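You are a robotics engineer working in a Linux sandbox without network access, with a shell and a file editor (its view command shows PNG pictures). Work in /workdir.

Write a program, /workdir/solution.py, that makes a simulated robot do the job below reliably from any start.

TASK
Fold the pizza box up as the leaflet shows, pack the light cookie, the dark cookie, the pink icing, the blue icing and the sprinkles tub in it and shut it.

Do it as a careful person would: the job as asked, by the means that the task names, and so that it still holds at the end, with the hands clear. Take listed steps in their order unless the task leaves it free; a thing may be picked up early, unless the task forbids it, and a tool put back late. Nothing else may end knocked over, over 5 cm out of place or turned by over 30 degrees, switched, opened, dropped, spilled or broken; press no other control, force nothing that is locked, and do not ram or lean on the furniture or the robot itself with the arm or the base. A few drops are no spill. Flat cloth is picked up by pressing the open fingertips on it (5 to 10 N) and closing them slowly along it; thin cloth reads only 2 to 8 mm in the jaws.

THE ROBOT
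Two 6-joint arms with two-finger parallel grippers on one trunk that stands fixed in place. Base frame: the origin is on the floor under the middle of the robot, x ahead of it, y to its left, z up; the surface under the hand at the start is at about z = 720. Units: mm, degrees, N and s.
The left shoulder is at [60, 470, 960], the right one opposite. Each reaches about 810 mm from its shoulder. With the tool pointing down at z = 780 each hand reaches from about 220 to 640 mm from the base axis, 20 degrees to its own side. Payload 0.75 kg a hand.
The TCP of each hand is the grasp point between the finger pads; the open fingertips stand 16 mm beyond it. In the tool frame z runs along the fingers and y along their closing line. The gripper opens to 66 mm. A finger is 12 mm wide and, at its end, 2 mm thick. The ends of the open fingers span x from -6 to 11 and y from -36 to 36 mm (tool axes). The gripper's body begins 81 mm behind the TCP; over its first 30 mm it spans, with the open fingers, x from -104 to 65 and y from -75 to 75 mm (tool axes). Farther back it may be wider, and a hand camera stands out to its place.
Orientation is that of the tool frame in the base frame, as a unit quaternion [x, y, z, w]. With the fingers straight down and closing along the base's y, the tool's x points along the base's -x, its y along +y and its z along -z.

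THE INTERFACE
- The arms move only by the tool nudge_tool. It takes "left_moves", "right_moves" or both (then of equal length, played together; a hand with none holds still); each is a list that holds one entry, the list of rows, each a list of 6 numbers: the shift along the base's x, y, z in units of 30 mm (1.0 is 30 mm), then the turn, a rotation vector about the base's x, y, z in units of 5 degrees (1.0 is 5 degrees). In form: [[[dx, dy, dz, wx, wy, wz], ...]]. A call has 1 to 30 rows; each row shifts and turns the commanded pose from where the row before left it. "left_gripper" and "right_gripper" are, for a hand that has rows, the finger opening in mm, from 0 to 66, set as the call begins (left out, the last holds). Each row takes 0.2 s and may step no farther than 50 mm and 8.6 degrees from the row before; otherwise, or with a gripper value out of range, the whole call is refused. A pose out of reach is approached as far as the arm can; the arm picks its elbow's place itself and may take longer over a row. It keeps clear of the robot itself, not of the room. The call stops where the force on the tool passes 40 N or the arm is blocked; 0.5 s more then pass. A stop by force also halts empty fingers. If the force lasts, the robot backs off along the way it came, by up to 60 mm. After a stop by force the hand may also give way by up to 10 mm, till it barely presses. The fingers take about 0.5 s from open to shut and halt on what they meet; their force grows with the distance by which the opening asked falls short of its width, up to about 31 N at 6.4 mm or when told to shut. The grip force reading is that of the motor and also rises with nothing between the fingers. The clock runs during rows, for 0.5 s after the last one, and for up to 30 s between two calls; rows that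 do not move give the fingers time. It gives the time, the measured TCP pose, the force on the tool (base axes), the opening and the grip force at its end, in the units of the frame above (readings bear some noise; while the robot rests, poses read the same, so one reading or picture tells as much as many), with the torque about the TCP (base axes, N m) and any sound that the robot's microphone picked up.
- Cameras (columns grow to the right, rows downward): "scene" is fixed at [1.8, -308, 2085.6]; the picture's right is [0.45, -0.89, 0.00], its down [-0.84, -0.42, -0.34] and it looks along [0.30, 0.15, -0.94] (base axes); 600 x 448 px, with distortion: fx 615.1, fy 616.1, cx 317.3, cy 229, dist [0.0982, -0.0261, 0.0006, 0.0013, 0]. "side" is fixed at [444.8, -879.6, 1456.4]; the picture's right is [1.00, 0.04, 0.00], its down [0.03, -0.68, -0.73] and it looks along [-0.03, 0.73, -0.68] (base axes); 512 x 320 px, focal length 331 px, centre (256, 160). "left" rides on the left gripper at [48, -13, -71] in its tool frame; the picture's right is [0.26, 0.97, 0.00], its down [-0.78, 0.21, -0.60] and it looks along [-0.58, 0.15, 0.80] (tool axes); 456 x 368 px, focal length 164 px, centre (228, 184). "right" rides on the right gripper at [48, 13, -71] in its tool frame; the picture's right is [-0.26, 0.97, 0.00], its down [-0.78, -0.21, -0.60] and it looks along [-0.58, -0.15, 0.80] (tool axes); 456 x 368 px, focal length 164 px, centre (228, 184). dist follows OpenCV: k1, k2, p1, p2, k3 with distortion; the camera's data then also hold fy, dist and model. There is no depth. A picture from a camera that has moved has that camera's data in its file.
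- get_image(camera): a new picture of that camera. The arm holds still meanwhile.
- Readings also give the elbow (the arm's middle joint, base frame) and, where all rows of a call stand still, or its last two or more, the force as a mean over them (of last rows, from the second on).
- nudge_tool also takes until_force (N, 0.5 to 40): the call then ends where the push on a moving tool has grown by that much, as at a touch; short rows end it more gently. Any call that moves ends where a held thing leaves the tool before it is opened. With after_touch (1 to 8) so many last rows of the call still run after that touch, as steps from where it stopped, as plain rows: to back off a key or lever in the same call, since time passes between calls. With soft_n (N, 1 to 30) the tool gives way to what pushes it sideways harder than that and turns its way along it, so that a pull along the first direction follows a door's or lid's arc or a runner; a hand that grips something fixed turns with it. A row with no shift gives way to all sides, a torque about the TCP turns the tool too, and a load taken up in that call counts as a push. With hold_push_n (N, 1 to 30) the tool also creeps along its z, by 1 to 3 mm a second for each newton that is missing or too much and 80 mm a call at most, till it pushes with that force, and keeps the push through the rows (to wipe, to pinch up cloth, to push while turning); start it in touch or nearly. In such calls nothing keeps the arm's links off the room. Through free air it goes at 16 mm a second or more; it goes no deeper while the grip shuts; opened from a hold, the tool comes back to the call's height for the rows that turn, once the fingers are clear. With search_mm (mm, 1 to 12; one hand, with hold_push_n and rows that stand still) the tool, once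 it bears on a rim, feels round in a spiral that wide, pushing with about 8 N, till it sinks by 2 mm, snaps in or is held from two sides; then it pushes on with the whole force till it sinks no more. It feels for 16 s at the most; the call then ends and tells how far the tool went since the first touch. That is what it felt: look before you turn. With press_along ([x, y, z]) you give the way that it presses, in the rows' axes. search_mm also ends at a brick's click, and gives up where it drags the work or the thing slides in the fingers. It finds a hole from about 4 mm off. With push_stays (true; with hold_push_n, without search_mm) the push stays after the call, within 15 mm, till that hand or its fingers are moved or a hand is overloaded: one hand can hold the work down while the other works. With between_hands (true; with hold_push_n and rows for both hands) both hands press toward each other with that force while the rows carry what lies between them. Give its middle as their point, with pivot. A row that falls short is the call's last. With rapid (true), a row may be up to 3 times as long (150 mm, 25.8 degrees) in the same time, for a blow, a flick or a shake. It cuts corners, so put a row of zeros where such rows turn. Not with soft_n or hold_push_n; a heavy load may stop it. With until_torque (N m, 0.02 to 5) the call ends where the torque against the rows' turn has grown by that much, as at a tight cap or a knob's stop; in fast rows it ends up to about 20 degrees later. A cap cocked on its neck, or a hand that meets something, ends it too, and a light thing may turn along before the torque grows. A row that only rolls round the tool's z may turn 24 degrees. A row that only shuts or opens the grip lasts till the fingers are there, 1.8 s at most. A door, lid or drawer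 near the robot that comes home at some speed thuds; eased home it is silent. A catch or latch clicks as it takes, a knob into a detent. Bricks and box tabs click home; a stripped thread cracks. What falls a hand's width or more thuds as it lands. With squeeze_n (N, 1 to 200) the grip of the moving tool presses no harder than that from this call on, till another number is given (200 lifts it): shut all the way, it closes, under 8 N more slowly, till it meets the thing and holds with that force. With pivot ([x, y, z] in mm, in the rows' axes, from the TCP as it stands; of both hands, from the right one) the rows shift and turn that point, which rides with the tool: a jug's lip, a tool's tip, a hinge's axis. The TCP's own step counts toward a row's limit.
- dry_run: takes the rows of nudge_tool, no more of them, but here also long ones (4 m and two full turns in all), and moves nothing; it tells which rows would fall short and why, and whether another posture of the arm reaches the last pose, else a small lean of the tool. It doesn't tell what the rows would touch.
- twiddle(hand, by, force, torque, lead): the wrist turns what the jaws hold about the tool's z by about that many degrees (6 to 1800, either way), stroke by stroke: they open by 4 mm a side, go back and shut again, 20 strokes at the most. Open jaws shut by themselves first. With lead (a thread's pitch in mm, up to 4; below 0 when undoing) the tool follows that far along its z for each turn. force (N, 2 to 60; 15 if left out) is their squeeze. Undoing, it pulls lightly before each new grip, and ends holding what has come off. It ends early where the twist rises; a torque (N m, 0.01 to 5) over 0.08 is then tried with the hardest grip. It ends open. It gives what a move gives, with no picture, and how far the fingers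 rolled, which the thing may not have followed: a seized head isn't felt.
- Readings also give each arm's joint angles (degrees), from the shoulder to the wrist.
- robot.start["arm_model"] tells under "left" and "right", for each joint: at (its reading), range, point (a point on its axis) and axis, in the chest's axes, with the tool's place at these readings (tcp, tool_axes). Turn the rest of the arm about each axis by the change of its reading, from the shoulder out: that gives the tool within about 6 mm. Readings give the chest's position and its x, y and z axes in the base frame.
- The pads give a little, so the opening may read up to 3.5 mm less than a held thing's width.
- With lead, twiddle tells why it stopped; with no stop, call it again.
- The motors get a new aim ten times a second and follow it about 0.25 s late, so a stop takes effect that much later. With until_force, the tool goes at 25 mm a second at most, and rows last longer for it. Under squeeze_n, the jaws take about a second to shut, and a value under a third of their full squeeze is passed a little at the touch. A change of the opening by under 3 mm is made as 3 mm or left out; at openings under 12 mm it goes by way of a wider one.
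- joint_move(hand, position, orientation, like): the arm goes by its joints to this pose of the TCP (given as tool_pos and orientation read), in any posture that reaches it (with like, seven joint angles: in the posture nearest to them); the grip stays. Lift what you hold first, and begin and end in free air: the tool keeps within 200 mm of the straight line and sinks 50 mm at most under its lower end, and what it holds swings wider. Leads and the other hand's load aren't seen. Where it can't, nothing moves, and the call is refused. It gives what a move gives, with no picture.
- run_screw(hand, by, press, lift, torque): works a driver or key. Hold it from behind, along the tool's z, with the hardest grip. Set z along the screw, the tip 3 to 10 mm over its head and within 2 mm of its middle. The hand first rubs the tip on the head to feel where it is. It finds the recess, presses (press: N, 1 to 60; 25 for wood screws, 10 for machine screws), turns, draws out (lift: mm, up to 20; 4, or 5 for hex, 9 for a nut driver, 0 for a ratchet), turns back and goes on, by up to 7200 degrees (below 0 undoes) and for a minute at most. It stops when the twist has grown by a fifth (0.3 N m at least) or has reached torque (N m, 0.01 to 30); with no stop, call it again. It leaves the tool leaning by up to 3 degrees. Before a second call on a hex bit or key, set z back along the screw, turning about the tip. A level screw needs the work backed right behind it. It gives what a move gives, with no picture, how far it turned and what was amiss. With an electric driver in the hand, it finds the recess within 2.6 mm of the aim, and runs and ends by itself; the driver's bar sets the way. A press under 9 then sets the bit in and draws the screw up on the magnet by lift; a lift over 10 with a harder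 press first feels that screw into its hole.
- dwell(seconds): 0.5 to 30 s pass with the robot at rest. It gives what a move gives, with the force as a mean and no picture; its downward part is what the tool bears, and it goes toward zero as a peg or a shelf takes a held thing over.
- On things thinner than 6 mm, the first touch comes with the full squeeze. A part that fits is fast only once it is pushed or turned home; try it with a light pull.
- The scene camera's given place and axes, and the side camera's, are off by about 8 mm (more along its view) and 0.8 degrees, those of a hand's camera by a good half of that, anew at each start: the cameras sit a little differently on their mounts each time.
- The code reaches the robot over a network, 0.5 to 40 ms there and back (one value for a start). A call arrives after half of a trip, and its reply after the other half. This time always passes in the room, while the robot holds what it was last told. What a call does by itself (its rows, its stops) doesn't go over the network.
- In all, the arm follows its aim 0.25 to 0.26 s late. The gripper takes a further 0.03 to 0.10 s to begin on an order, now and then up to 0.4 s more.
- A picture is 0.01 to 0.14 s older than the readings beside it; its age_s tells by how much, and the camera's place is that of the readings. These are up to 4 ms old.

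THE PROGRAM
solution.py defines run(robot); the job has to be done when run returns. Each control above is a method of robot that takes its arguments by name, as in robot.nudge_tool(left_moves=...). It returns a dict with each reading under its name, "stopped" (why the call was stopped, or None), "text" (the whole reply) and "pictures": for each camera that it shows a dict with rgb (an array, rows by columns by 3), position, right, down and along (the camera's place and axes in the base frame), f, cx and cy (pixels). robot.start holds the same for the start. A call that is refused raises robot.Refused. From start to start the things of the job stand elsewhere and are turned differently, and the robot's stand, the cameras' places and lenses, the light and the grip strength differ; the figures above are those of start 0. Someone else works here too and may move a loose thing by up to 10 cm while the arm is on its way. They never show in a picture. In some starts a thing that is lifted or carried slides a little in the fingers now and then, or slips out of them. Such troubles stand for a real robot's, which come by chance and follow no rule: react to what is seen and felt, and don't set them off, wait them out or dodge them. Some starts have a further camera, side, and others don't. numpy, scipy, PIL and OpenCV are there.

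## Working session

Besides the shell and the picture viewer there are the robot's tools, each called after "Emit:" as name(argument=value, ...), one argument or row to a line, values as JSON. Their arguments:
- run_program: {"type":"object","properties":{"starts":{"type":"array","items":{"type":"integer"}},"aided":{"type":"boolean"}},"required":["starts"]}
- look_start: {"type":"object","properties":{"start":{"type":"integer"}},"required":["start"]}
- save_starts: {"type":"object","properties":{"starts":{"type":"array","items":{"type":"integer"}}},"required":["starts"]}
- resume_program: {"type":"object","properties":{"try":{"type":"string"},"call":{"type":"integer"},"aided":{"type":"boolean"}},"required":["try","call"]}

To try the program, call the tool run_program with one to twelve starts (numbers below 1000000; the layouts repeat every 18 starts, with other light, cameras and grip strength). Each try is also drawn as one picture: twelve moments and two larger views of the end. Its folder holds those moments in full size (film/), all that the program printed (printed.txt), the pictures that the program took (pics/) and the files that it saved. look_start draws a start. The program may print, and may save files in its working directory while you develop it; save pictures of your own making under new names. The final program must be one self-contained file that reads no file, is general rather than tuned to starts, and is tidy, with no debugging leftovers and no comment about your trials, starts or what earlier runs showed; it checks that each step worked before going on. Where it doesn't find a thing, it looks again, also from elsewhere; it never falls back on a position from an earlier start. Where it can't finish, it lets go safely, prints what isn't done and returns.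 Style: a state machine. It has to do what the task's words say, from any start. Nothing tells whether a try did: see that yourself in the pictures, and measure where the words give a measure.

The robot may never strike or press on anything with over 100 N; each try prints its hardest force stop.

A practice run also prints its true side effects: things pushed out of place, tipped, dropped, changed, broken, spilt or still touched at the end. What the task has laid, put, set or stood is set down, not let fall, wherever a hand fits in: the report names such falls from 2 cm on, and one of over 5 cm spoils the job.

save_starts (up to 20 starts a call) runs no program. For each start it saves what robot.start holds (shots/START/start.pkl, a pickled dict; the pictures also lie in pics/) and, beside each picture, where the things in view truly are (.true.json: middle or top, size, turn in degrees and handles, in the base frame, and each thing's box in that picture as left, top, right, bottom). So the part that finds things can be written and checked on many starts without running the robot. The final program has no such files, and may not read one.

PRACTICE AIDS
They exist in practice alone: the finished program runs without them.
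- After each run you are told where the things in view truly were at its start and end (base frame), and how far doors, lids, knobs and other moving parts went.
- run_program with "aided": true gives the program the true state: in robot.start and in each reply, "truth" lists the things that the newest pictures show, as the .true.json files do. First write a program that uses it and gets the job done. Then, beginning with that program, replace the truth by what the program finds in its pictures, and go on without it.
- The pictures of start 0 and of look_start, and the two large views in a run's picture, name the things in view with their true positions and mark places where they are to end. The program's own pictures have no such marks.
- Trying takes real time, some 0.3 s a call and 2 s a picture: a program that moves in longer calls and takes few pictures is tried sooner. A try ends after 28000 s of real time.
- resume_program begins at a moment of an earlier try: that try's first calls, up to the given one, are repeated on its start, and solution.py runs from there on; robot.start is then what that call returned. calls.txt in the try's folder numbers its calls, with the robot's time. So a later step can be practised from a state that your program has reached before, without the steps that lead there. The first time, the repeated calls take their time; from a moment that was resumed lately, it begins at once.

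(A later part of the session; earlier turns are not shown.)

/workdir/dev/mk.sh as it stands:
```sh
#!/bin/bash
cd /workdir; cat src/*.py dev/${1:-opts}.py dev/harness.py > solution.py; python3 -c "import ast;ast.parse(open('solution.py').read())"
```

```bash
cd /workdir && cat dev/harness.py dev/pk.py dev/opts.py; cat src/b_arm.py
```

```text
# ======================================================================== DEV HARNESS
import pickle, glob, time, os, sys
np.set_printoptions(suppress=True, precision=1, linewidth=220)
TNAME = {'front': 'front wall', 'ridge': 'wall top', 'inner': 'inner wall', 'back': 'back wall', 'lid': 'lid', 'flap': 'lid flap'}
for _s, _w in ((NEAR, 'right'), (FAR, 'left')):
    TNAME['side', _s] = _w + ' side'; TNAME['wing', _s] = _w + ' lid wing'
    TNAME['ear', _s, FRONT] = _w + ' front ear'; TNAME['ear', _s, BACK] = _w + ' back ear'
def short(n): return n[:2] if isinstance(n, str) else n[0][0] + 'NF'[n[1] < 0] + ('' if len(n) < 3 else 'bf'[n[2] < 0])
import builtins
def print(*a, file=None, **k):
    if file is not None: return builtins.print(*a, file=file, **k)
    with open('log.txt', 'a') as fh: builtins.print(*a, file=fh, **k)
class Dev:
    truth, fresh, views, gauge, clock, calls, items = {}, {}, [], None, 0., 0, {}
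def true_values():
    T = Dev.fresh
    if 'pizza box' not in T: return None
    m = {'right side': (91.5, 0), 'left side': (-91.5, 0), 'front wall': (0, -96.5), 'back wall': (0, 96.5)}
    pa = [(0, 0)] + [v for k, v in m.items() if 'pizza box ' + k in T]
    pb = [T['pizza box']['centre'][:2]] + [T['pizza box ' + k]['pivot'][:2] for k in m if 'pizza box ' + k in T]
    pa, pb = np.array(pa, float), np.array(pb); H = (pa - pa.mean(0)).T @ (pb - pb.mean(0))
    yaw = np.degrees(np.arctan2(H[0, 1] - H[1, 0], H[0, 0] + H[1, 1])) % 360 if len(pa) > 2 else T['pizza box']['yaw'] % 360
    c = pb.mean(0) - turn(yaw * Z)[:2, :2] @ pa.mean(0)
    return np.r_[c, yaw, [Dev.truth.get('pizza box ' + TNAME[n], {}).get('now', 0.) for n in BLANK.names[1:]]]
def gauged(v):
    if Dev.gauge is None or v is None: return v
    mine, true = Dev.gauge; v = v.copy(); d = mine[2] - true[2]
    v[:2] = mine[:2] + turn(d * Z)[:2, :2] @ (v[:2] - true[:2]); v[2] += d
    return v
def pack_pic(p): return {**p, 'rgb': cv2.imencode('.png', np.ascontiguousarray(p['rgb']))[1]}
def record(job, kind, expected, names, views):
    t = gauged(true_values())
    with open('looks.pkl', 'ab') as f:
        pickle.dump(dict(kind=kind, state=job.state, clock=Dev.clock, calls=Dev.calls, expected=expected, names=names, truth=t, raw=true_values(),
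                         seen=list(Dev.fresh), things=dict(Dev.fresh), got=job.box.values.copy(), rig=job.rig.values.copy(), nominal=job.rig.nominal, views=views), f)
    return t
Dev.verbose = None
def peek(what, hand):
    if what is True: return ''
    cam, *names = what; Dev.fresh = {}; Dev.job.robot.get_image(camera=cam or hand); t = gauged(true_values())
    return ' '.join(f'{short(n)}={Dev.truth["pizza box " + TNAME[n]]["now"]:.0f}' + '?' * ('pizza box ' + TNAME[n] not in Dev.fresh) for n in names) + ('' if t is None else f' d{(t[:3] - Dev.job.box.values[:3]).round().astype(int)} t{Dev.fresh["pizza box"].get("tilt")}')
def say(*a): print(f'{Dev.clock:.0f}s#{Dev.calls}', *a)
def patch(cls, name):
    def deco(g):
        f = getattr(cls, name); setattr(cls, name, lambda s, *a, **k: g(f, s, *a, **k))
    return deco
@patch(Bench, 'view')
def _(f, s, camera):
    v = f(s, camera); Dev.views.append((camera, pack_pic(Dev.picture), v.joints)); return v
@patch(Bench, 'look')
def _(f, s, *a, **k):
    expected, names, Dev.views, Dev.fresh = s.box.values.copy(), list(s.unsure), [], {}
    out = f(s, *a, **k); t = record(s, 'look', expected, names, Dev.views)
    if t is None:
        print('   saw', (s.box.values[:3] - expected[:3]), *[f'{short(n)}={s.box[n]:.0f}' for n in names]); return out
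    e = s.box.values - t
    bad = [n for n in BLANK.names[1:] if n in names or abs(e[Box.index(n)]) > 4]
    print('   moved', (t[:3] - expected[:3]).round().astype(int), 'err', e[:3], *[f'{short(n)}={t[Box.index(n)]:.0f}({e[Box.index(n)]:+.0f})' for n in bad])
    if USE_TRUTH:
        v = s.box.values.copy(); v[3:] = t[3:]
        if abs(e[:2]).max() > 6 or abs(e[2]) > 2: v[:3] = t[:3]
        s.box = Box(v)
    return out
@patch(Bench, 'approach')
def _(f, s, arm, pose, gap):
    expected, Dev.views, Dev.fresh = s.box.values.copy(), [], {}
    try: return f(s, arm, pose, gap)
    finally:
        if EXTRA and not Dev.views: s.view(arm.hand); s.view('scene')
        if Dev.views: record(s, 'approach', expected, [], Dev.views)
@patch(Job, 'survey')
def _(f, s):
    Dev.views, Dev.fresh = [], {}; out = f(s); t = true_values()
    record(s, 'survey', s.box.values.copy(), [], Dev.views)
    if t is not None: Dev.gauge = s.box.values[:3].copy(), t[:3]
    say('survey', s.box.values[:3], None if t is None else s.box.values[:3] - t[:3], 'longer', round(s.right.longer, 1)); return out
for _n in LOUD:
    @patch(Job, _n)
    def _(f, s, *a, _n=_n, **k):
        say(_n, *[x.name if isinstance(x, Thing) else x.hand if isinstance(x, Arm) else x for x in a if isinstance(x, (Thing, Arm)) or np.size(x) < 4]); old = Dev.verbose; Dev.verbose = VERBOSE.get(_n, old)
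        try: return f(s, *a, **k)
        finally: Dev.verbose = old
def true_place(thing):
    t = Dev.truth.get(thing.name)
    if t is None or Dev.gauge is None: return None
    return np.r_[gauged(np.r_[t['centre'][:2], 0.])[:2], t['centre'][2]]
@patch(Job, 'find_things')
def _(f, s):
    Dev.views, Dev.fresh = [], {}
    try: f(s)
    finally: record(s, 'things', s.box.values.copy(), [], Dev.views)
    out = []
    for th in THINGS:
        p = true_place(th); q = s.places[th]
        out.append(th.name[:2] + ('' if not s.packed(th) else str(((q - s.box.middle) @ s.box.axes)[:2].round().astype(int)))
                   + ('' if p is None else f'e{(q - p + th.height / 2 * Z).round().astype(int)}' + (f"T{Dev.truth[th.name].get('tilt')}" if Dev.truth[th.name].get('tilt') else '')))
    print('   things', *out)
@patch(Job, 'take_thing')
def _(f, s, arm, thing, R):
    try: floor = f(s, arm, thing, R)
    finally:
        p = true_place(thing)
        print('   took tilt', round(np.degrees(np.arccos(-R[2, 2]))), 'gap', arm.gap, 'off', None if p is None else ((arm.pose[0] - p) @ R)[:2].round(1), 'z', round(arm.pose[0][2] - TABLE, 1))
    return floor
def snapshot(job):
    d = {k: v for k, v in job.__dict__.items() if k not in ('robot', 'left', 'right', 'rig', 'box', 'places', 'taken_at', 'goes', 'misses', 'lifted')}
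    d['named'] = {t.name: p for t, p in job.places.items()}, job.lifted and job.lifted.name
    arms = {a.hand: {k: v for k, v in a.__dict__.items() if k not in ('robot', 'fault', 'reading')} for a in (job.left, job.right)}
    return dict(job=d, arms=arms, rig=(job.rig.values, job.rig.nominal), box=job.box.values, dev=(Dev.truth, Dev.gauge, Dev.calls),
                key=(Dev.clock, Dev.last['left_tool_pos'], Dev.last['right_tool_pos']))
def restore(job, r):
    for fn in sorted(glob.glob('/workdir/runs/*/state.pkl'))[::-1]:
        with open(fn, 'rb') as f:
            while True:
                try: S = pickle.load(f)
                except Exception: break
                if not isinstance(S, dict) or 'key' not in S: break
                c, l, rr = S['key']
                if abs(c - r['clock']) < .25 and np.allclose(l, r['left_tool_pos'], atol=1) and np.allclose(rr, r['right_tool_pos'], atol=1):
                    job.__dict__.update(S['job']); job.rig.values[:], job.rig.nominal = S['rig']; job.box = Box(S['box'])
                    job.visits = Counter(); N = {t.name: t for t in THINGS}; pl, li = S['job'].get('named', ({}, None))
                    job.places, job.lifted = {N[n]: p for n, p in pl.items()}, N.get(li); job.fallen = bool(job.fallen)
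                    for a in (job.left, job.right): a.__dict__.update(S['arms'][a.hand])
                    Dev.truth, Dev.gauge, Dev.calls = S['dev']; print('restored', fn.split('/')[-2], c, job.state); return
    print('NOT restored'); raise SystemExit
@patch(Job, 'step')
def _(f, s):
    with open('state.pkl', 'ab') as fh: pickle.dump(snapshot(s), fh)
    with open('steps.txt', 'a') as fh: print(Dev.calls, Dev.clock, s.state, file=fh)
    if s.state == STOP_AT:
        if s.stale: s.look()
        s.state = 'done'; return
    f(s)
def run(robot):
    Dev.last, Dev.clock = robot.start, robot.start['clock']
    for n in ('nudge_tool', 'joint_move', 'dwell', 'get_image'):
        def g(_f=getattr(robot, n), _n=n, **k):
            r = _f(**k); Dev.calls += 1; Dev.clock = r.get('clock', Dev.clock)
            if 'left_tool_pos' in r: Dev.last = r
            if _n == 'get_image':
                Dev.picture = r['pictures'][k['camera']]; T = {t['name']: t for t in r.get('truth') or []}; Dev.fresh.update(T); Dev.truth.update(T)
            if Dev.verbose and _n == 'nudge_tool':
                for a in (Dev.job.left, Dev.job.right):
                    if a.hand + '_moves' in k:
                        p = a.pose_at(np.delete(r[a.hand + '_joint angles'], 2) * JOINT_SIGN[a.hand])[0]; B = Dev.job.box
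                        say(a.hand[0], ((p - B.middle) @ B.axes).round().astype(int), 'e', ((p - a.aim[0]) @ B.axes).round().astype(int), 'F', (r[a.hand + '_ft_force'] @ B.axes).round().astype(int),
                            'g', k.get(a.hand + '_gripper', ''), r[a.hand + '_finger_gap'], r[a.hand + '_finger_force'], peek(Dev.verbose, a.hand))
            if r.get('stopped'): say('STOP', str(r['stopped'])[15:90]); print(Dev.calls, r['text'], file=open('stops.txt', 'a'))
            for l in r['text'].split('\n'):
                if l.startswith('heard'): say(l[:70])
            return r
        setattr(robot, n, g)
    job = Dev.job = Job(robot)
    if robot.start['clock'] > .5: restore(job, robot.start)
    t0 = time.process_time()
    try: MAIN(job)
    finally: say('end', job.state, 'cpu', round(time.process_time() - t0))


USE_TRUTH, EXTRA, STOP_AT = False, False, 'lid'
LOUD = 'move_box transfer'.split()
VERBOSE = {'transfer': True}
def MAIN(job):
    job.run()


USE_TRUTH, EXTRA, STOP_AT = False, False, None
LOUD = 'move_blank move_box lift_side stand_side fold_ear tip_over raise_front roll_front lock_front seat_tabs level_ridge fold_wing fold_flap transfer shut_lid press_lid'.split()
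VERBOSE = {'shut_lid': True, 'transfer': True, 'lift_side': True, 'stand_side': True, 'lock_front': True, 'fold_wing': True, 'fold_ear': True}
def MAIN(job):
    job.run()
# ---------------------------------------------------------------------------------------- the arms
# A pose is (the point between the fingertips, the tool's axes). An arm's fault is the errors of its
# six joints' zeros, then the shift and the turn of its foot.

SHOULDER = {'left': vec(60, 470, 960), 'right': vec(60, -470, 960)}
JOINT_SIGN = {'left': vec(-1, 1, 1, -1, 1, -1), 'right': np.ones(6)}
UPPER_ARM, FOREARM, HAND = vec(59.62, 0, 299.98), 300., 199.8
TIP = vec(4, 0, 16)
FAULTLESS = np.zeros(12)
FLANGE = np.array([[0, 0, 1], [0, 1, 0], [-1, 0, 0.]])
LOWEST, HIGHEST = vec(-170, -100, 5, -170, 12, -172), vec(170, 67, 170, 170, 123, 172)
HULL = vec((0, 33, 0, 20), (0, -33, 0, 20), (-4, 70, -106, 22), (-4, -70, -106, 22), (-94, 0, -111, 35),
           (51, 0, -101, 32), (-4, 0, -146, 45), (-4, 0, -216, 40))     # balls round the hand: x, y, z, radius
HEADROOM = {'left': 20, 'right': -14}               # of the hand's body over the table; the left works over the tray
SAG = vec(0, .15, .13, .45, .45, 0)                 # degrees per N m of gravity
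GIVE = vec(.35, .1, .11, .35, .5, 2.)               # degrees per N m of push
FRICTION = vec(.18, .45, .55, .22, .3, .25)         # degrees by which a moving joint trails


def links(hand, q, fault=FAULTLESS):
    """The pose at these joint readings, a point on each joint's axis, and the axes."""
    q, shoulder = q + fault[:6], SHOULDER[hand] + fault[6:9]
    waist = turn(fault[9:]) @ turn(q[0] * Z)
    upper = waist @ turn(q[1] * Y)
    fore = upper @ turn((q[2] - 90) * Y)
    rolled = fore @ turn(q[3] * X)
    flange = rolled @ turn(q[4] * Y) @ turn(q[5] * X)
    elbow = shoulder + upper @ UPPER_ARM
    wrist = elbow + FOREARM * fore[:, 0]
    R = flange @ FLANGE
    return ((wrist + R @ (TIP + HAND * Z), R), np.array([shoulder] * 2 + [elbow] + [wrist] * 3),
            np.array([waist[:, 2], upper[:, 1], fore[:, 1], fore[:, 0], rolled[:, 1], flange[:, 0]]))


def joints_for(hand, pose, fault):
    """The joint readings that give a pose, or None where it is out of reach."""
    foot = turn(fault[9:]).T
    R = foot @ pose[1]
    wrist = foot @ (pose[0] - SHOULDER[hand] - fault[6:9]) - R @ (TIP + HAND * Z)
    out, span, upper = np.hypot(*wrist[:2]), np.linalg.norm(wrist), np.linalg.norm(UPPER_ARM)
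    if not 100 < span < upper + FOREARM:
        return None
    rise = np.arctan2(wrist[2], out) + np.arccos((upper ** 2 + span ** 2 - FOREARM ** 2) / (2 * upper * span))
    waist, shoulder, pitch = np.degrees([np.arctan2(wrist[1], wrist[0]), np.arctan2(UPPER_ARM[2], UPPER_ARM[0]) - rise,
                                         np.arctan2(upper * np.sin(rise) - wrist[2], out - upper * np.cos(rise))])
    M = (turn(waist * Z) @ turn(pitch * Y)).T @ R @ FLANGE.T
    bends = np.arctan2(M[1, 0], -M[2, 0]), np.arccos(np.clip(M[0, 0], -1, 1)), np.arctan2(M[0, 1], M[0, 2])
    return vec(waist, shoulder, pitch + 90 - shoulder, *np.degrees(bends)) - fault[:6]


def weight_torques(hand, q):
    """What the arm's own weight puts on each joint, in N m."""
    (_, R), points, axes = links(hand, q)
    shoulder, elbow, wrist = points[1:4]
    masses = ((.8, .3 * shoulder + .7 * elbow), (.8, .65 * elbow + .35 * wrist), (.32, .15 * elbow + .85 * wrist),
              (.41, wrist + 50 * R[:, 2]), (.45, wrist + 110 * R[:, 2] - 12 * R[:, 0]))
    torques = np.zeros(6)
    for last, (mass, centre) in enumerate(masses, 2):
        torques[:last] += (np.cross(centre - points[:last], -9.81e-3 * mass * Z) * axes[:last]).sum(1)
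    return torques


def hull(pose):
    """The middles of the balls that enclose the hand."""
    return pose[0] + HULL[:, :3] @ pose[1].T


def shifted(pose, shift):
    return pose[0] + shift, pose[1]


def drawn_back(pose, distance):
    """The pose moved back along the fingers."""
    return shifted(pose, -distance * pose[1][:, 2])


def blend(first, last, share):
    """The pose that lies this share of the way between two."""
    return first[0] + share * (last[0] - first[0]), turn(share * turn_of(last[1] @ first[1].T)) @ first[1]


def between(first, last, count):
    return [blend(first, last, share) for share in np.linspace(0, 1, count)]


class Arm:
    """Moves one hand, making up for its joints' zero errors, their sag and their friction."""

    def __init__(self, robot, hand, fault):
        self.robot, self.hand, self.fault, self.reading = robot, hand, fault, robot.start
        self.longer, self.clicks = 0., 0
        self.resume()

    def resume(self):
        """Takes the arm's measured posture as its aim."""
        self.q, self.way, self.trim, self.push = self.joints, np.zeros(6), np.zeros(6), np.zeros(3)
        self.command = links(self.hand, self.feed())[0]

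    @property
    def joints(self):
        return np.delete(self.reading[self.hand + '_joint angles'], 2) * JOINT_SIGN[self.hand]

    @property
    def gap(self):
        return self.reading[self.hand + '_finger_gap']

    @property
    def pose(self):
        return self.pose_at(self.joints)

    @property
    def aim(self):
        return self.pose_at(self.q)

    def pose_at(self, q):
        return drawn_back(links(self.hand, q, self.fault)[0], -self.longer)

    def joints_at(self, pose):
        return joints_for(self.hand, drawn_back(pose, self.longer), self.fault)

    def margin(self, pose):
        """How far a pose is from the joints' limits and from the robot's frame; below 0 it can't be had."""
        q = self.joints_at(pose)
        if q is None:
            return -99.
        x, y, z = hull(pose).T
        too_low = TABLE + HEADROOM[self.hand] - (z - HULL[:, 3])[2:].min()
        if too_low > 0:
            return -too_low / 2
        beam = np.hypot(np.maximum(x - 150, 0), np.maximum(z - 833, 0)) - 30
        pedestal = np.hypot(x - 60, y - SHOULDER[self.hand][1]) - 110
        trunk = np.hypot(np.maximum(x - 120, 0), np.maximum(abs(y) - 80, 0)) - 30
        return min((q - LOWEST).min(), (HIGHEST - q).min(), (np.array([beam, pedestal, trunk]) - HULL[:, 3]).min() / 2)

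    def easiest(self, plan, styles, allowed=lambda poses: True, least=1, enough=22):
        """The style for which the arm best reaches all the poses of plan(*style), and those poses."""
        best = None
        for style in styles:
            poses = plan(*style)
            if all(self.margin(pose) > least for pose in poses) and allowed(poses):
                best, least = (style, poses), min(map(self.margin, poses))
                if least > enough:
                    break
        if best is None:
            raise Unreachable(f'the {self.hand} hand finds no way to reach the work')
        return best

    def solve(self, pose):
        if self.margin(pose) < -3:
            raise Trouble(f'the {self.hand} hand cannot reach {pose[0].round()}')
        return self.joints_at(pose)

    def feed(self):
        """The joint angles to ask for so that the arm comes to rest at its aim, with its push."""
        (tip, _), points, axes = links(self.hand, self.q)
        weight = weight_torques(self.hand, self.q)
        friction = FRICTION + vec(0, .085 * abs(weight[1]), 0, 0, 0, 0)
        push = np.cross(axes, tip - points) @ self.push / 1000
        return self.q - SAG * weight + friction * self.way + GIVE * push + self.trim

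    def note(self, reading):
        self.reading = reading
        self.clicks += sum(line.count('click') for line in reading['text'].splitlines() if line.startswith('heard'))
        if reading['stopped']:
            self.resume()
            if 'left the tool' in reading['stopped']:
                raise Slipped(f'the {self.hand} hand has lost its hold')
            raise Trouble(f'the {self.hand} hand was stopped')

    def jump(self, pose):
        """Goes through free air by the joints."""
        q = self.solve(pose)
        self.q, self.way, self.trim, self.push = q, np.sign(q - self.joints), np.zeros(6), np.zeros(3)
        asked = self.feed()
        tip, R = self.command = links(self.hand, asked)[0]
        self.note(self.robot.joint_move(
            hand=self.hand, position=(tip - R @ TIP).tolist(), orientation=Rotation.from_matrix(R).as_quat().tolist(),
            like=np.insert(asked * JOINT_SIGN[self.hand], 2, 0).tolist()))

    def rows(self):
        """The rows that lead from the last command to the present aim."""
        (tip, R), (last_tip, last_R) = links(self.hand, self.feed())[0], self.command
        shift, swing = tip - last_tip - (R - last_R) @ TIP, turn_of(R @ last_R.T)
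        count = int(max(np.linalg.norm(shift) / 49, np.linalg.norm(swing) / 8.5)) + 1
        self.command = tip, R
        return [(np.r_[shift / 30, swing / 5] / count).tolist()] * count

    def send(self, rows, gap=None, squeeze=200):
        grip = {} if gap is None else {self.hand + '_gripper': float(gap), 'squeeze_n': squeeze}
        for k in range(0, len(rows), 30):
            self.note(self.robot.nudge_tool(**{self.hand + '_moves': [rows[k:k + 30]]}, **grip))

    def follow(self, poses, push=None, gap=None):
        """Goes through the poses, while its push (N, a vector) changes evenly to the one given."""
        postures = [self.solve(pose) for pose in poses]
        pushes = np.linspace(self.push, self.push if push is None else push, len(poses) + 1)[1:]
        rows = []
        for q, self.push in zip(postures, pushes):
            self.q, self.way = q, np.clip(self.way + (q - self.q) / .05, -1, 1)
            rows += self.rows()
        self.send(rows, gap)

    def line(self, pose, step=25, swing=6, **more):
        """Goes straight to a pose and slows down at the end."""
        here = self.aim
        count = int(max(np.linalg.norm(pose[0] - here[0]) / step, np.linalg.norm(turn_of(pose[1] @ here[1].T)) / swing)) + 1
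        shares = np.r_[1:count, count - .35, count - .08, count] / count if count > 1 else [1]
        self.follow([blend(here, pose, share) for share in shares], **more)

    def shift(self, shift, **more):
        self.line(shifted(self.aim, shift), **more)

    def press(self, push):
        self.follow([self.aim], push)

    def bear(self, push):
        """Keeps up a push by following the work as it yields."""
        way, pose, sunk = unit(push), self.aim, 0.
        for _ in range(2):
            self.follow([shifted(pose, sunk * way)], push)
            sunk = np.clip(sunk + (self.pose[0] - self.aim[0]) @ way, 0, 9)

    def grip(self, gap, rows=2, squeeze=200):
        self.send([[0.] * 6] * rows, gap, squeeze)

    def hold(self, seconds):
        self.note(self.robot.dwell(seconds=seconds))

    def settle(self):
        """Works off what the joints still lack of their aim."""
        for _ in range(3):
            miss = self.q - self.joints
            off = abs(miss) > .12 * vec(1, 1, 1, 2, 2, 4)
            if not off.any():
                return
            self.trim += np.where(off & (np.sign(miss) == np.sign(self.way)), .8 * miss, 0)
            self.way = np.where(off, np.sign(miss), self.way)
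            self.send(self.rows())
```

```bash
cd /workdir && cut -c1-170 runs/084*/log.txt | grep -B6 -A4 "STOP" | sed -n 24,60p; grep -n "Thing(" src/*.py; grep -c . runs/084*/log.txt
```

```text
--
1243s#787 r [ -43 -362    9] e [-2 -2  8] F [12 16 11] g  66.0 0.1 
1244s#788 r [ -41 -360   14] e [0 0 0] F [-13 -19 -10] g  66.0 0.1 
1248s#789 r [ -40 -358   15] e [1 2 1] F [ -7 -11  -2] g 0.0 41.1 5.7 
   took tilt 35 gap 41.1 off [-2.6 -0.4] z 15.1
1249s#790 r [ -40 -359   46] e [1 1 0] F [-14 -20 -10] g  41.1 6.5 
1254s#791 r [ -39 -199   46] e [   8 -251  -14] F [1 0 0] g  10.4 0.0 
1254s#791 STOP 13 (right hand): the held thing left the tool; the commanded pose is now th
packing: the right hand has lost its hold
   moved [0 0 0] err [-0.   0.  -0.3] ba=19(+1) li=-2(-1) fl=68(+1)
   things li[40 32]e[-1  1  0] da[ 36 -38]e[-1  1  0] pie[  1   0 -10]T57 ble[2 2 0] spe[3 2 0]
1265s#803 transfer right pink icing [ 440.9 -303.5  723. ]
--
1339s#873 r [ -54 -289    9] e [ 0  0 -3] F [11 13  6] g  65.5 0.1 
1340s#874 r [ -57 -294    8] e [-2 -5  7] F [12 14 11] g  65.5 0.0 
1341s#875 r [ -53 -289   10] e [ 2  0 -3] F [-12 -12  -9] g  65.5 0.1 
1345s#876 r [ -53 -288   12] e [ 1  1 -2] F [-12 -13  -2] g 0.0 41.1 7.5 
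   took tilt 26 gap 41.1 off [-1.3  2.2] z 11.6
1347s#877 r [ -55 -289   43] e [-1  0 -2] F [-8 -9  0] g  29.1 0.1 
1347s#877 STOP 5 (right hand): the held thing left the tool; the commanded pose is now the
packing: the right hand has lost its hold
   moved [-1  0  0] err [ 0.5  0.5 -0.5] ba=19(+1) li=-2(-1) fl=68(+0)
   things li[41 32]e[0 0 0] da[ 37 -37]e[-1 -1  0] pi[-41  28]e[0 0 0] ble[ 1 -1  0] spe[2 1 0]
1359s#889 transfer right blue icing [ 442.9 -199.6  723. ]
src/d_with_things.py:8:THINGS = [Thing('light cookie', (.21, -.43, .05), (36, 40), *COOKIE),
src/d_with_things.py:9:          Thing('dark cookie', (.29, -.12, -.86), (36, -36), *COOKIE),
src/d_with_things.py:10:          Thing('pink icing', (.39, .19, -.05), (-47, 52), *TUB),
src/d_with_things.py:11:          Thing('blue icing', (-.5, .25, .05), (-29, 2), *TUB),
src/d_with_things.py:12:          Thing('sprinkles tub', (.12, -.85, .25), (-47, -48), *TUB)]
321
```

```bash
cd /workdir && cat src/h_states.py src/d_with_things.py
```

```text
# ---------------------------------------------------------------------------------------- the state machine
# Where the right arm best reaches each piece of work: the box's x, y and yaw.

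FOR_SIDES, FOR_FRONT = vec(405, -325, 162), vec(412, -385, 187)
FOR_WING, FOR_FLAP = {FAR: vec(365, -222, 167), NEAR: vec(405, -205, 190)}, vec(402, -205, 187)
FOR_PACKING, FOR_HANDOVER, FOR_LID = vec(365, -30, 183), vec(390, -260, 183), vec(370, -150, 183)
ASIDE = vec((0, 0, 0), (15, -15, 6), (-15, -15, -6), (-15, 15, 6), (15, 15, -6))


class Job(Shutter):
    """Each state looks at its part of the job. It acts on it and comes again, or hands on to the next state."""
    TRIES = {'survey': 4, 'sides': 36, 'ears': 32, 'front_wall': 24, 'back_wall': 12, 'wings': 20, 'flap': 12,
             'packing': 50, 'lid': 20}

    def __init__(self, robot):
        super().__init__(robot)
        self.state, self.visits, self.goes, self.misses = 'survey', Counter(), Counter(), Counter()

    def run(self):
        while self.state != 'done':
            self.visits[self.state] += 1
            if self.visits[self.state] > self.TRIES[self.state]:
                self.give_up()
                return
            self.step()

    def step(self):
        try:
            if self.stale:
                self.look()
            self.state = getattr(self, self.state)() or self.state
        except (Trouble, self.robot.Refused) as trouble:
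            print(f'{self.state}: {trouble}')
            self.visits[self.state] += 2
            self.troubles += 1
            if self.state != 'survey':
                self.doubt()
            self.let_go()

    def let_go(self):
        """Frees both hands after trouble."""
        for arm in (self.right, self.left):
            for move in (lambda: self.put_back(arm), lambda: arm.grip(min(arm.gap + 22 * (arm.gap > .8), 66), rows=3),
                         lambda: arm.line(drawn_back(arm.aim, 50), push=0 * Z), lambda: self.park(arm)):
                try:
                    if np.linalg.norm(arm.aim[0] - PARKED[arm.hand][0]) > 40:
                        move()
                except (Trouble, self.robot.Refused):
                    arm.resume()

    def give_up(self):
        self.let_go()
        states = list(self.TRIES)
        print('Not done:', ', '.join(states[states.index(self.state):]))

    def clear_of_tray(self, place):
        return place - Y * max(0, self.box.placed(*place).points()[:, 1].max() + 10 - self.tray[:, 1].min())

    def work(self, place, action, *args):
        """Does an action if the card is in reach and about at this place; else slides it there, or a little aside."""
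        task, off = (action, *args), self.clear_of_tray(place) - self.box.values[:3]
        if np.hypot(*off[:2]) < 40 and abs(off[2]) < 12:
            try:
                action(*args)
                self.goes[task] += 1
                return
            except Unreachable:
                place = place + ASIDE[self.misses[task] % len(ASIDE)]
                self.misses[task] += 1
        self.move_card(self.clear_of_tray(place))

    def survey(self):
        """Finds the blank and calibrates both arms and the cameras on it."""
        self.rig.values[:] = 0
        for arm in (self.left, self.right):
            arm.jump(PARKED[arm.hand])
        views = [self.view('scene')]
        self.box = find_blank(views[0])
        for arm, count in ((self.right, 13), (self.left, 9)):
            for pose in self.stations(arm, count):
                self.travel(arm, pose)
                views.append(self.view(arm.hand))
            self.park(arm)
        if abs(find_blank(self.view('scene')).values - self.box.values).max() > 2:
            raise Trouble('the blank has been moved')
        self.box, good = calibrate(self.box, views)
        if len(good) < .75 * len(views):
            raise Trouble('the views of the blank disagree')
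        self.tray = find_tray(views[0])
        self.feel_fingers()
        return 'sides'

    def tries(self, *task):
        return self.goes[task] + self.misses[task] // 2

    def sides(self):
        for side in (NEAR, FAR):
            angle = self.box['side', side]
            if angle < HALF_UP:
                return self.work(FOR_SIDES, self.lift_side, side)
            if side not in self.firm or angle < (85, 84, 83, 81, 78)[min(self.tries(self.stand_side, side), 4)]:
                return self.work(FOR_SIDES, self.stand_side, side)
        return 'ears'

    def ears(self):
        for ear in EARS:
            if self.box[ear] < (83 if self.tries(self.fold_ear, *ear[1:]) < 3 else 70):
                return self.work(FOR_FRONT, self.fold_ear, *ear[1:])
        return 'front_wall'

    def front_wall(self):
        front, fold = self.box['front'], self.box['ridge'] + self.box['inner']
        if self.tabs > 1 or (front > 80 and fold > 150):
            if self.tabs < 2 and self.tries(self.seat_tabs) < 3:
                self.work(FOR_FRONT, self.seat_tabs)
            elif not self.level:
                self.work(FOR_FRONT, self.level_ridge)
            else:
                return 'back_wall'
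        elif fold > 45:
            self.tabs = 0
            self.work(FOR_FRONT, self.lock_front)
        elif front > 40:
            self.work(FOR_FRONT, self.roll_front)
        elif front > 15:
            self.work(FOR_FRONT, self.raise_front)
        else:
            self.work(FOR_FRONT, self.tip_over, FRONT)

    def back_wall(self):
        if self.box.slope > 12:
            return 'wings'
        self.work(FOR_FRONT, self.tip_over, BACK)

    def wings(self):
        low = [side for side in (FAR, NEAR) if self.box['wing', side] < 76]
        if not low:
            return 'flap'
        self.work(FOR_WING[low[0]], self.fold_wing, low[0])

    def flap(self):
        if self.box['flap'] > 50:
            return 'packing'
        self.work(FOR_FLAP, self.fold_flap)

    def packing(self):
        self.find_things()
        loose = [thing for thing in THINGS if not self.packed(thing)]
        if not loose and not self.fallen:
            return 'lid'
        thing = self.lifted if self.fallen or self.lifted in loose else loose[0]
        self.work(FOR_PACKING if self.tray[:, 1].min() > 32 else FOR_HANDOVER, self.pack, thing)

    def lid(self):
        if self.box['back'] < 78 or self.box['lid'] < 78:
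            if self.box['flap'] < 56 and self.tries(self.fold_flap) < self.tries(self.shut_lid) + 2:
                self.work(FOR_FLAP, self.fold_flap)
            else:
                self.work(FOR_LID, self.shut_lid)
        elif self.things_show():
            self.expect(AJAR)
        elif not self.pressed:
            self.press_lid()
        else:
            return 'done'


def run(robot):
    Job(robot).run()


# ---------------------------------------------------------------------------------------- seeing the things
# A colour is the logarithms of red to green, of blue to green and of brightness, against the table's grey.

Thing = namedtuple('Thing', 'name colour slot radius height seen_at squeeze')
COOKIE, TUB = (27, 16, 13, 4), (21, 23, 24, 6)
THINGS = [Thing('light cookie', (.21, -.43, .05), (36, 40), *COOKIE),
          Thing('dark cookie', (.29, -.12, -.86), (36, -36), *COOKIE),
          Thing('pink icing', (.39, .19, -.05), (-47, 52), *TUB),
          Thing('blue icing', (-.5, .25, .05), (-29, 2), *TUB),
          Thing('sprinkles tub', (.12, -.85, .25), (-47, -48), *TUB)]
TEAL = (-.8, .02, -.3)
PALETTE = [thing.colour for thing in THINGS] + [TEAL, (-.45, .02, -.2), (0, 0, .2), (.03, -.04, -.5), (0, 0, -1.3)]
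TRAY_FLOOR, BOX_FLOOR = 4, 3
WORKTOP = vec(440, -100), vec(235, 440)      # middle and half size of the region where things are sought


def coloured(view, colour):
    """Where in the picture this colour, from washed out to deep, is the nearest of the palette."""
    red, green, blue = np.moveaxis(np.log(view.rgb + 12.), 2, 0)
    seen = np.dstack([red - green, blue - green, green])
    grey = (np.hypot(red - green, blue - green) < .25) & (green > np.median(green))
    seen -= np.median(seen[grey], 0) if grey.any() else 0

    def miss(entries):
        return np.min([(((seen - entry) * (1, 1.3, .25)) ** 2).sum(2) for entry in entries], 0)

    shades = [vec(*colour) * (depth, depth, 1) + (0, 0, .4 * (1 - depth)) for depth in (.6, .8, 1, 1.5)]
    return (miss(shades) < np.minimum(miss(set(PALETTE) - {colour}), .4)).astype(np.float32)


def map_of(view, colour, middle, half, height):
    """A map, at a millimetre a cell, of where a colour lies at this height; and the cells' places."""
    xs, ys = (np.arange(m - h, m + h + 1) for m, h in zip(middle, half))
    places = np.dstack(np.meshgrid(xs, ys, [TABLE + height], indexing='ij'))
    return view.read(coloured(view, colour), view.project(places)), places


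def find_thing(view, thing, middle, half, floor=TRAY_FLOOR):
    """Where a thing stands, as the place that most looks like a disc of its colour; None if there is none."""
    shown, places = map_of(view, thing.colour, middle, np.add(half, 40), floor + thing.seen_at)
    distance = np.hypot(*np.mgrid[-40:41, -40:41]) - (thing.radius - 2)
    disc, ring = np.clip(.5 - distance / 6, 0, 1), (distance > 5) & (distance < 12)
    score = cv2.filter2D(shown, -1, disc / disc.sum() - ring / ring.sum())[40:-40, 40:-40]
    best = places[40:-40, 40:-40].reshape(-1, 3)[score.argmax()]
    return vec(*best[:2], TABLE + floor) if score.max() > .4 else None


def find_tray(view):
    """The tray's corners."""
    shown, places = map_of(view, TEAL, *WORKTOP, 8)
    patches = cv2.findContours(cv2.morphologyEx((shown > .5).astype(np.uint8), cv2.MORPH_OPEN, np.ones((7, 7))),
                               cv2.RETR_EXTERNAL, cv2.CHAIN_APPROX_SIMPLE)[0]
    patches = [patch for patch in patches if cv2.contourArea(patch) > 1000]
    if not patches:
        raise Trouble('the tray is not to be seen')
    return (cv2.boxPoints(cv2.minAreaRect(np.concatenate(patches)))[:, ::-1] + places[0, 0, :2]).astype(np.float32)
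```

```bash
cd /workdir && dev/mk.sh pk && tail -4 runs/077_start12/steps.txt && tail -4 runs/077_start14/steps.txt && tail -8 runs/077_start17/steps.txt && grep -n packing runs/077_start17/steps.txt | head -3
```

```text
581 950.7 flap
600 989.4 flap
608 995.9 packing
617 1011.6 packing
706 1157.5 flap
714 1164.2 packing
723 1180.4 packing
752 1223.2 packing
884 1371.8 packing
904 1396.6 packing
923 1420.5 packing
943 1444.4 packing
963 1469.0 packing
983 1494.2 packing
1003 1518.2 packing
1022 1541.0 packing
33:615 1041.6 packing
34:624 1059.0 packing
35:664 1103.8 packing
```

Emit:
resume_program(
  try="077_start12",
  call=617,
  aided=true,
)

```text
start 12: the program ran to its end; ended at 1350 s after 278 calls; force stops 0; side effects: none; picture: runs/085_start12/film.png
truly, at the start (base frame, mm): pizza box middle [442.0, -243.0, 721.0], turned 148.0 degrees; light cookie middle [392.0, 157.0, 732.0], turned -100.0 degrees; pizza box inside top [441.0, -245.0, 723.0], turned 148.0 degrees; dark cookie middle [390.0, 80.0, 732.0], turned -80.0 degrees; pink icing middle [478.0, 141.0, 735.0], turned -100.0 degrees; blue icing middle [474.0, 65.0, 735.0], turned -100.0 degrees; sprinkles tub middle [553.0, 89.0, 735.0], turned -100.0 degrees; teal party tray middle [466.0, 105.0, 725.0], turned -100.0 degrees; pizza box right side middle [344.0, -182.0, 721.0], turned to 0.0 degrees (shut 90.0, open 0.0); pizza box right front ear middle [409.0, -78.0, 721.0], turned to -0.0 degrees (shut 90.0, open 0.0); pizza box right back ear middle [280.0, -284.0, 721.0], turned to 0.0 degrees (shut 90.0, open 0.0); pizza box front wall middle [506.0, -141.0, 721.0], turned to -0.0 degrees (shut 90.0, open 0.0); pizza box wall top middle [521.0,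 -118.0, 721.0], turned to -0.0 degrees (shut 90.0, open 0.0); pizza box back wall middle [378.0, -346.0, 721.0], turned to -0.0 degrees (shut 90.0, open 0.0); pizza box inner wall middle [535.0, -95.0, 721.0], turned to 0.0 degrees (shut 90.0, open 0.0); pizza box right lid wing middle [225.0, -390.0, 721.0], turned to 0.0 degrees (shut 90.0, open 0.0)
truly, at the end (base frame, mm): pizza box middle [385.0, -243.0, 721.0], turned -177.0 degrees; light cookie middle [359.0, -289.0, 731.0], turned -29.0 degrees; pizza box inside top [385.0, -245.0, 723.0], turned -177.0 degrees; dark cookie middle [358.0, -223.0, 731.0], turned -158.0 degrees; pink icing middle [434.0, -292.0, 734.0], turned -159.0 degrees; blue icing middle [412.0, -239.0, 734.0], turned -177.0 degrees; sprinkles tub middle [428.0, -194.0, 734.0], turned 169.0 degrees; pizza box lid flap middle [403.0, -565.0, 801.0], turned to 67.9 degrees (shut 90.0, open 0.0); pizza box right lid wing middle [311.0, -478.0, 777.0], turned to 89.7 degrees (shut 90.0, open 0.0); pizza box lid middle [398.0, -474.0, 758.0], turned to -2.4 degrees (shut 90.0, open 0.0); pizza box left lid wing middle [485.0, -468.0, 777.0], turned to 89.3 degrees (shut 90.0, open 0.0); teal party tray middle [469.0, 106.0, 725.0], turned -101.0 degrees; pizza box back wall middle [392.0, -363.0, 729.0], turned to 16.9 degrees (shut 90.0, open 0.0); pizza box right back ear middle [326.0, -340.0, 746.0], turned to 89.7 degrees (shut 90.0, open 0.0); pizza box left back ear middle [455.0, -335.0, 746.0], turned to 85.7 degrees (shut 90.0, open 0.0); lighting board middle [585.0, 615.0, 767.0], turned -180.0 degrees
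truly, parts that move: pizza box right side turns from 90 (shut) to 0 (open) degrees: 0 at the start, 0 to 145.9 on the way, 89.1 at the end; pizza box right front ear turns from 90 (shut) to 0 (open) degrees: -0 at the start, -22.5 to 151.2 on the way, 89.6 at the end; pizza box right back ear turns from 90 (shut) to 0 (open) degrees: 0 at the start, -22.9 to 151.4 on the way, 89.7 at the end; pizza box front wall turns from 90 (shut) to 0 (open) degrees: -0 at the start, -3.4 to 90.6 on the way, 89.4 at the end; pizza box wall top turns from 90 (shut) to 0 (open) degrees: -0 at the start, -0 to 97.7 on the way, 89.2 at the end; pizza box back wall turns from 90 (shut) to 0 (open) degrees: -0 at the start, -2.5 to 49.5 on the way, 16.9 at the end; pizza box inner wall turns from 90 (shut) to 0 (open) degrees: 0 at the start, 0 to 109 on the way, 89.9 at the end; pizza box right lid wing turns from 90 (shut) to 0 (open) degrees: 0 at the start, -0.6 to 150.4 on the way, 89.7 at the end
```

```bash
cd /workdir && grep -vE '^[0-9]+s#[0-9]+ [lr] \[' runs/085*/log.txt | grep -v moved | cut -c1-200
```

```text
restored 077_start12 1011.6 packing
   things lie[0 1 0] dae[0 1 0] pie[-1  1  0] ble[0 0 0] spe[0 1 0]
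1014s#620 transfer left light cookie [325. -10. 720.]
   took tilt 0 gap 51.9 off [3.6 1.8] z 9.8
   things lie[0 0 0] dae[0 0 0] pie[0 0 0] ble[0 0 0] spe[0 0 0]
1051s#653 transfer right light cookie [ 358.6 -302.5  723. ]
   took tilt 0 gap 65.9 off [77.6 43.2] z 55.6
   things lie[0 0 0] dae[0 0 0] pie[0 0 0] ble[0 0 0] spe[0 0 0]
1072s#672 transfer right light cookie [ 359.  -302.1  723. ]
   took tilt 0 gap 51.6 off [4.4 2. ] z 5.4
   things li[34 37]e[0 0 0] dae[0 0 0] pie[0 1 0] ble[ 0 -1  0] spe[0 0 0]
1109s#694 transfer right dark cookie [ 354.6 -226.3  723. ]
   took tilt 35 gap 52.9 off [0.9 1.8] z 10.9
   things li[27 44]e[0 1 0] da[ 25 -21]e[-1  0  0] pie[0 1 0] ble[0 0 0] spe[0 1 0]
1146s#722 transfer left pink icing [325.   5. 720.]
   took tilt 0 gap 41.4 off [-0.4  1.1] z 10.7
   things li[27 44]e[0 1 0] da[ 25 -21]e[-1  0  0] pie[0 1 0] ble[0 0 0] spe[-1  1  0]
1186s#758 transfer right pink icing [ 433.4 -290.5  723. ]
   took tilt 0 gap 40.4 off [-0.3 -2.6] z 4.3
   things li[28 44]e[0 1 0] da[ 25 -21]e[0 0 0] pi[-46  51]e[1 1 0] ble[0 0 0] spe[-1  1  0]
1224s#786 transfer right blue icing [ 416.5 -242.8  723. ]
   took tilt 35 gap 41.2 off [-5.1  0. ] z 13.8
   things li[27 44]e[1 1 0] da[ 25 -21]e[0 0 0] pi[-46  51]e[1 1 0] bl[-27  -3]e[-1  0  0] spe[0 1 0]
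1264s#819 transfer left sprinkles tub [325.   5. 720.]
   took tilt 26 gap 41.4 off [ 4.3 -0.9] z 9.2
   things li[28 43]e[0 1 0] da[ 25 -21]e[0 0 0] pi[-46  52]e[1 0 0] bl[-27  -3]e[-1  0  0] spe[0 0 0]
1311s#864 transfer right sprinkles tub [ 431.  -191.7  723. ]
   took tilt 0 gap 41.0 off [ 0.4 -3.3] z 7.2
   things li[29 44]e[0 1 0] da[ 25 -21]e[0 0 0] pi[-47  52]e[1 0 0] bl[-27  -2]e[-1  0  0] sp[-47 -46]e[0 0 0]
1350s#895 end done cpu 34
```

Emit:
resume_program(
  try="077_start14",
  call=752,
  aided=true,
)

```text
start 14: the program ran to its end; ended at 1224 s after 0 calls; force stops 0; side effects: none; picture: runs/086_start14/film.png
truly, at the start (base frame, mm): pizza box middle [443.0, -316.0, 721.0], turned -171.0 degrees; light cookie middle [367.0, 118.0, 732.0], turned -105.0 degrees; pizza box inside top [443.0, -317.0, 723.0], turned -171.0 degrees; dark cookie middle [360.0, 41.0, 732.0], turned -85.0 degrees; pink icing middle [452.0, 95.0, 735.0], turned -105.0 degrees; blue icing middle [442.0, 19.0, 735.0], turned -105.0 degrees; sprinkles tub middle [522.0, 38.0, 735.0], turned -105.0 degrees; pizza box front wall middle [424.0, -196.0, 721.0], turned to -0.0 degrees (shut 90.0, open 0.0); pizza box right side middle [329.0, -334.0, 721.0], turned to 0.0 degrees (shut 90.0, open 0.0); pizza box wall top middle [420.0, -169.0, 721.0], turned to -0.0 degrees (shut 90.0, open 0.0); pizza box right front ear middle [310.0, -213.0, 721.0], turned to -0.0 degrees (shut 90.0, open 0.0); pizza box inner wall middle [416.0, -143.0, 721.0], turned to 0.0 degrees (shut 90.0, open 0.0); pizza box left side middle [557.0, -298.0, 721.0], turned to 0.0 degrees (shut 90.0, open 0.0); pizza box left front ear middle [538.0, -177.0, 721.0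], turned to -0.0 degrees (shut 90.0, open 0.0); pizza box back wall middle [462.0, -435.0, 721.0], turned to -0.0 degrees (shut 90.0, open 0.0); pizza box right back ear middle [348.0, -452.0, 721.0], turned to 0.0 degrees (shut 90.0, open 0.0)
truly, at the end (base frame, mm): pizza box middle [390.0, -264.0, 721.0], turned -177.0 degrees; light cookie middle [368.0, -301.0, 731.0], turned 170.0 degrees; pizza box inside top [390.0, -266.0, 723.0], turned -177.0 degrees; dark cookie middle [360.0, 42.0, 732.0], turned -85.0 degrees; pink icing middle [452.0, 96.0, 735.0], turned -105.0 degrees; blue icing middle [442.0, 20.0, 735.0], turned -105.0 degrees; sprinkles tub middle [523.0, 38.0, 735.0], turned -105.0 degrees; pizza box lid flap middle [406.0, -583.0, 808.0], turned to 68.3 degrees (shut 90.0, open 0.0); pizza box right lid wing middle [314.0, -496.0, 781.0], turned to 90.7 degrees (shut 90.0, open 0.0); pizza box lid middle [401.0, -494.0, 762.0], turned to -2.0 degrees (shut 90.0, open 0.0); pizza box left lid wing middle [488.0, -487.0, 781.0], turned to 88.6 degrees (shut 90.0, open 0.0); pizza box back wall middle [396.0, -384.0, 729.0], turned to 18.4 degrees (shut 90.0, open 0.0); pizza box right back ear middle [329.0, -361.0, 746.0], turned to 89.5 degrees (shut 90.0, open 0.0); pizza box left back ear middle [459.0, -354.0, 746.0], turned to 89.4 degrees (shut 90.0, open 0.0); lighting board middle [585.0, 565.0, 767.0], turned -180.0 degrees; teal party tray middle [438.0, 61.0, 725.0], turned -105.0 degrees
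truly, parts that move: pizza box front wall turns from 90 (shut) to 0 (open) degrees: -0 at the start, -4.9 to 90.7 on the way, 89.4 at the end; pizza box right side turns from 90 (shut) to 0 (open) degrees: 0 at the start, 0 to 142.3 on the way, 88.9 at the end; pizza box wall top turns from 90 (shut) to 0 (open) degrees: -0 at the start, -0 to 98.2 on the way, 84.6 at the end; pizza box right front ear turns from 90 (shut) to 0 (open) degrees: -0 at the start, -17.4 to 152.1 on the way, 89.6 at the end; pizza box inner wall turns from 90 (shut) to 0 (open) degrees: 0 at the start, 0 to 105.5 on the way, 94.5 at the end; pizza box left side turns from 90 (shut) to 0 (open) degrees: 0 at the start, 0 to 145.2 on the way, 89.8 at the end; pizza box left front ear turns from 90 (shut) to 0 (open) degrees: -0 at the start, -20.7 to 152.2 on the way, 89.6 at the end; pizza box back wall turns from 90 (shut) to 0 (open) degrees: -0 at the start, -2.4 to 48.7 on the way, 18.4 at the end
```

```bash
cd /workdir && cat runs/086*/log.txt; awk '/1109s#694/,/1146s#722/' runs/085*/log.txt | cut -c1-140; tail -12 runs/077_start14/log.txt | cut -c1-200
```

```text
NOT restored
1109s#694 transfer right dark cookie [ 354.6 -226.3  723. ]
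1111s#695 r [ 17 419 230] e [ 0 -1  0] F [-12   8   0] g 66.0 63.5 0.1 
1115s#698 r [ -23 -340   57] e [ 1  0 -2] F [-4 -6  4] g  63.5 0.1 
1116s#699 r [ -22 -341   58] e [ 2 -1 -1] F [ 1  3 -8] g  63.5 0.1 
1117s#700 r [ -24 -342   60] e [ 0 -1  1] F [-2 -2 -7] g  63.5 0.1 
1117s#701 r [ -24 -342   61] e [ 0 -1  2] F [-3 -3 -8] g 66.0 63.5 0.1 
1119s#703 r [ -24 -344   32] e [ 1 -2  0] F [11 16  7] g  63.5 0.0 
1120s#704 r [ -26 -344   32] e [-1 -1  0] F [-11 -22 -10] g  63.5 0.1 
1120s#705 r [ -25 -343   31] e [ 0 -1 -1] F [-13 -21  -9] g  63.5 0.1 
1121s#706 r [ -24 -342   31] e [ 1  1 -1] F [-7 -9 -8] g  63.5 0.1 
1123s#707 r [ -25 -345   13] e [ 0 -2  1] F [ 7 12  6] g  63.5 0.0 
1124s#708 r [ -26 -347    8] e [-1 -5  7] F [ 8 15 11] g  65.9 0.0 
1125s#709 r [ -25 -344   11] e [ 1 -1 -2] F [-11 -18 -11] g  66.0 0.1 
1128s#710 r [ -23 -341   11] e [ 2  1 -3] F [-10 -19  -4] g 0.0 52.9 5.1 
   took tilt 35 gap 52.9 off [0.9 1.8] z 10.9
1130s#711 r [ -24 -342   42] e [ 2  0 -4] F [-10 -18 -10] g  52.9 4.8 
1135s#712 r [ 36 -36  59] e [0 0 1] F [-2 -4  5] g  52.9 4.7 
1136s#713 r [ 36 -35  58] e [0 1 0] F [ 8 11  5] g  52.9 5.1 
1136s#714 r [ 35 -36  57] e [-1  0 -1] F [ 7 11  5] g  52.9 4.5 
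1137s#715 r [ 35 -38  58] e [-1 -2 -1] F [-3 -2 -9] g  52.9 4.6 
1139s#716 r [ 34 -39  17] e [-2 -3  7] F [ 9 13 20] g  52.7 3.8 
1140s#717 r [ 33 -39  17] e [-3 -3  6] F [ 9 13 19] g 63.0 60.1 0.1 
1142s#718 r [ 37 -36  76] e [ 1  0 -2] F [  2   3 -10] g  62.7 0.1 
   moved [-9 18  1] err [ 0.   0.6 -0.1] ri=80(+5)
   things li[27 44]e[0 1 0] da[ 25 -21]e[-1  0  0] pie[0 1 0] ble[0 0 0] spe[0 1 0]
1146s#722 transfer left pink icing [325.   5. 720.]
1239s#770 r [  15 -309   32] e [ 2 -2  0] F [ 9 16  4] g  66.0 0.2 
1240s#771 r [  14 -309   32] e [ 1 -1  0] F [14 21  3] g  66.0 0.0 
1241s#772 r [  12 -308   32] e [0 0 0] F [14 19  2] g  66.0 0.0 
1242s#773 r [  11 -308   12] e [-1  0  0] F [10 16  5] g  66.0 0.2 
1244s#774 r [  10 -309    6] e [-2 -2  5] F [12 19  8] g  65.9 0.0 
1244s#775 r [  11 -306   10] e [-1  1  0] F [-13 -21  -9] g  66.0 0.0 
1248s#776 r [  12 -306   12] e [0 1 2] F [-3 -6  0] g 0.0 53.2 3.0 
   took tilt 14 gap 53.2 off [ 0.  -0.9] z 12.2
1250s#777 r [  12 -306   44] e [-1  2  1] F [4 7 0] g  33.9 0.1 
1250s#777 STOP 5 (right hand): the held thing left the tool; the commanded pose is now the
packing: the right hand has lost its hold
1256s#780 end packing cpu 134
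```

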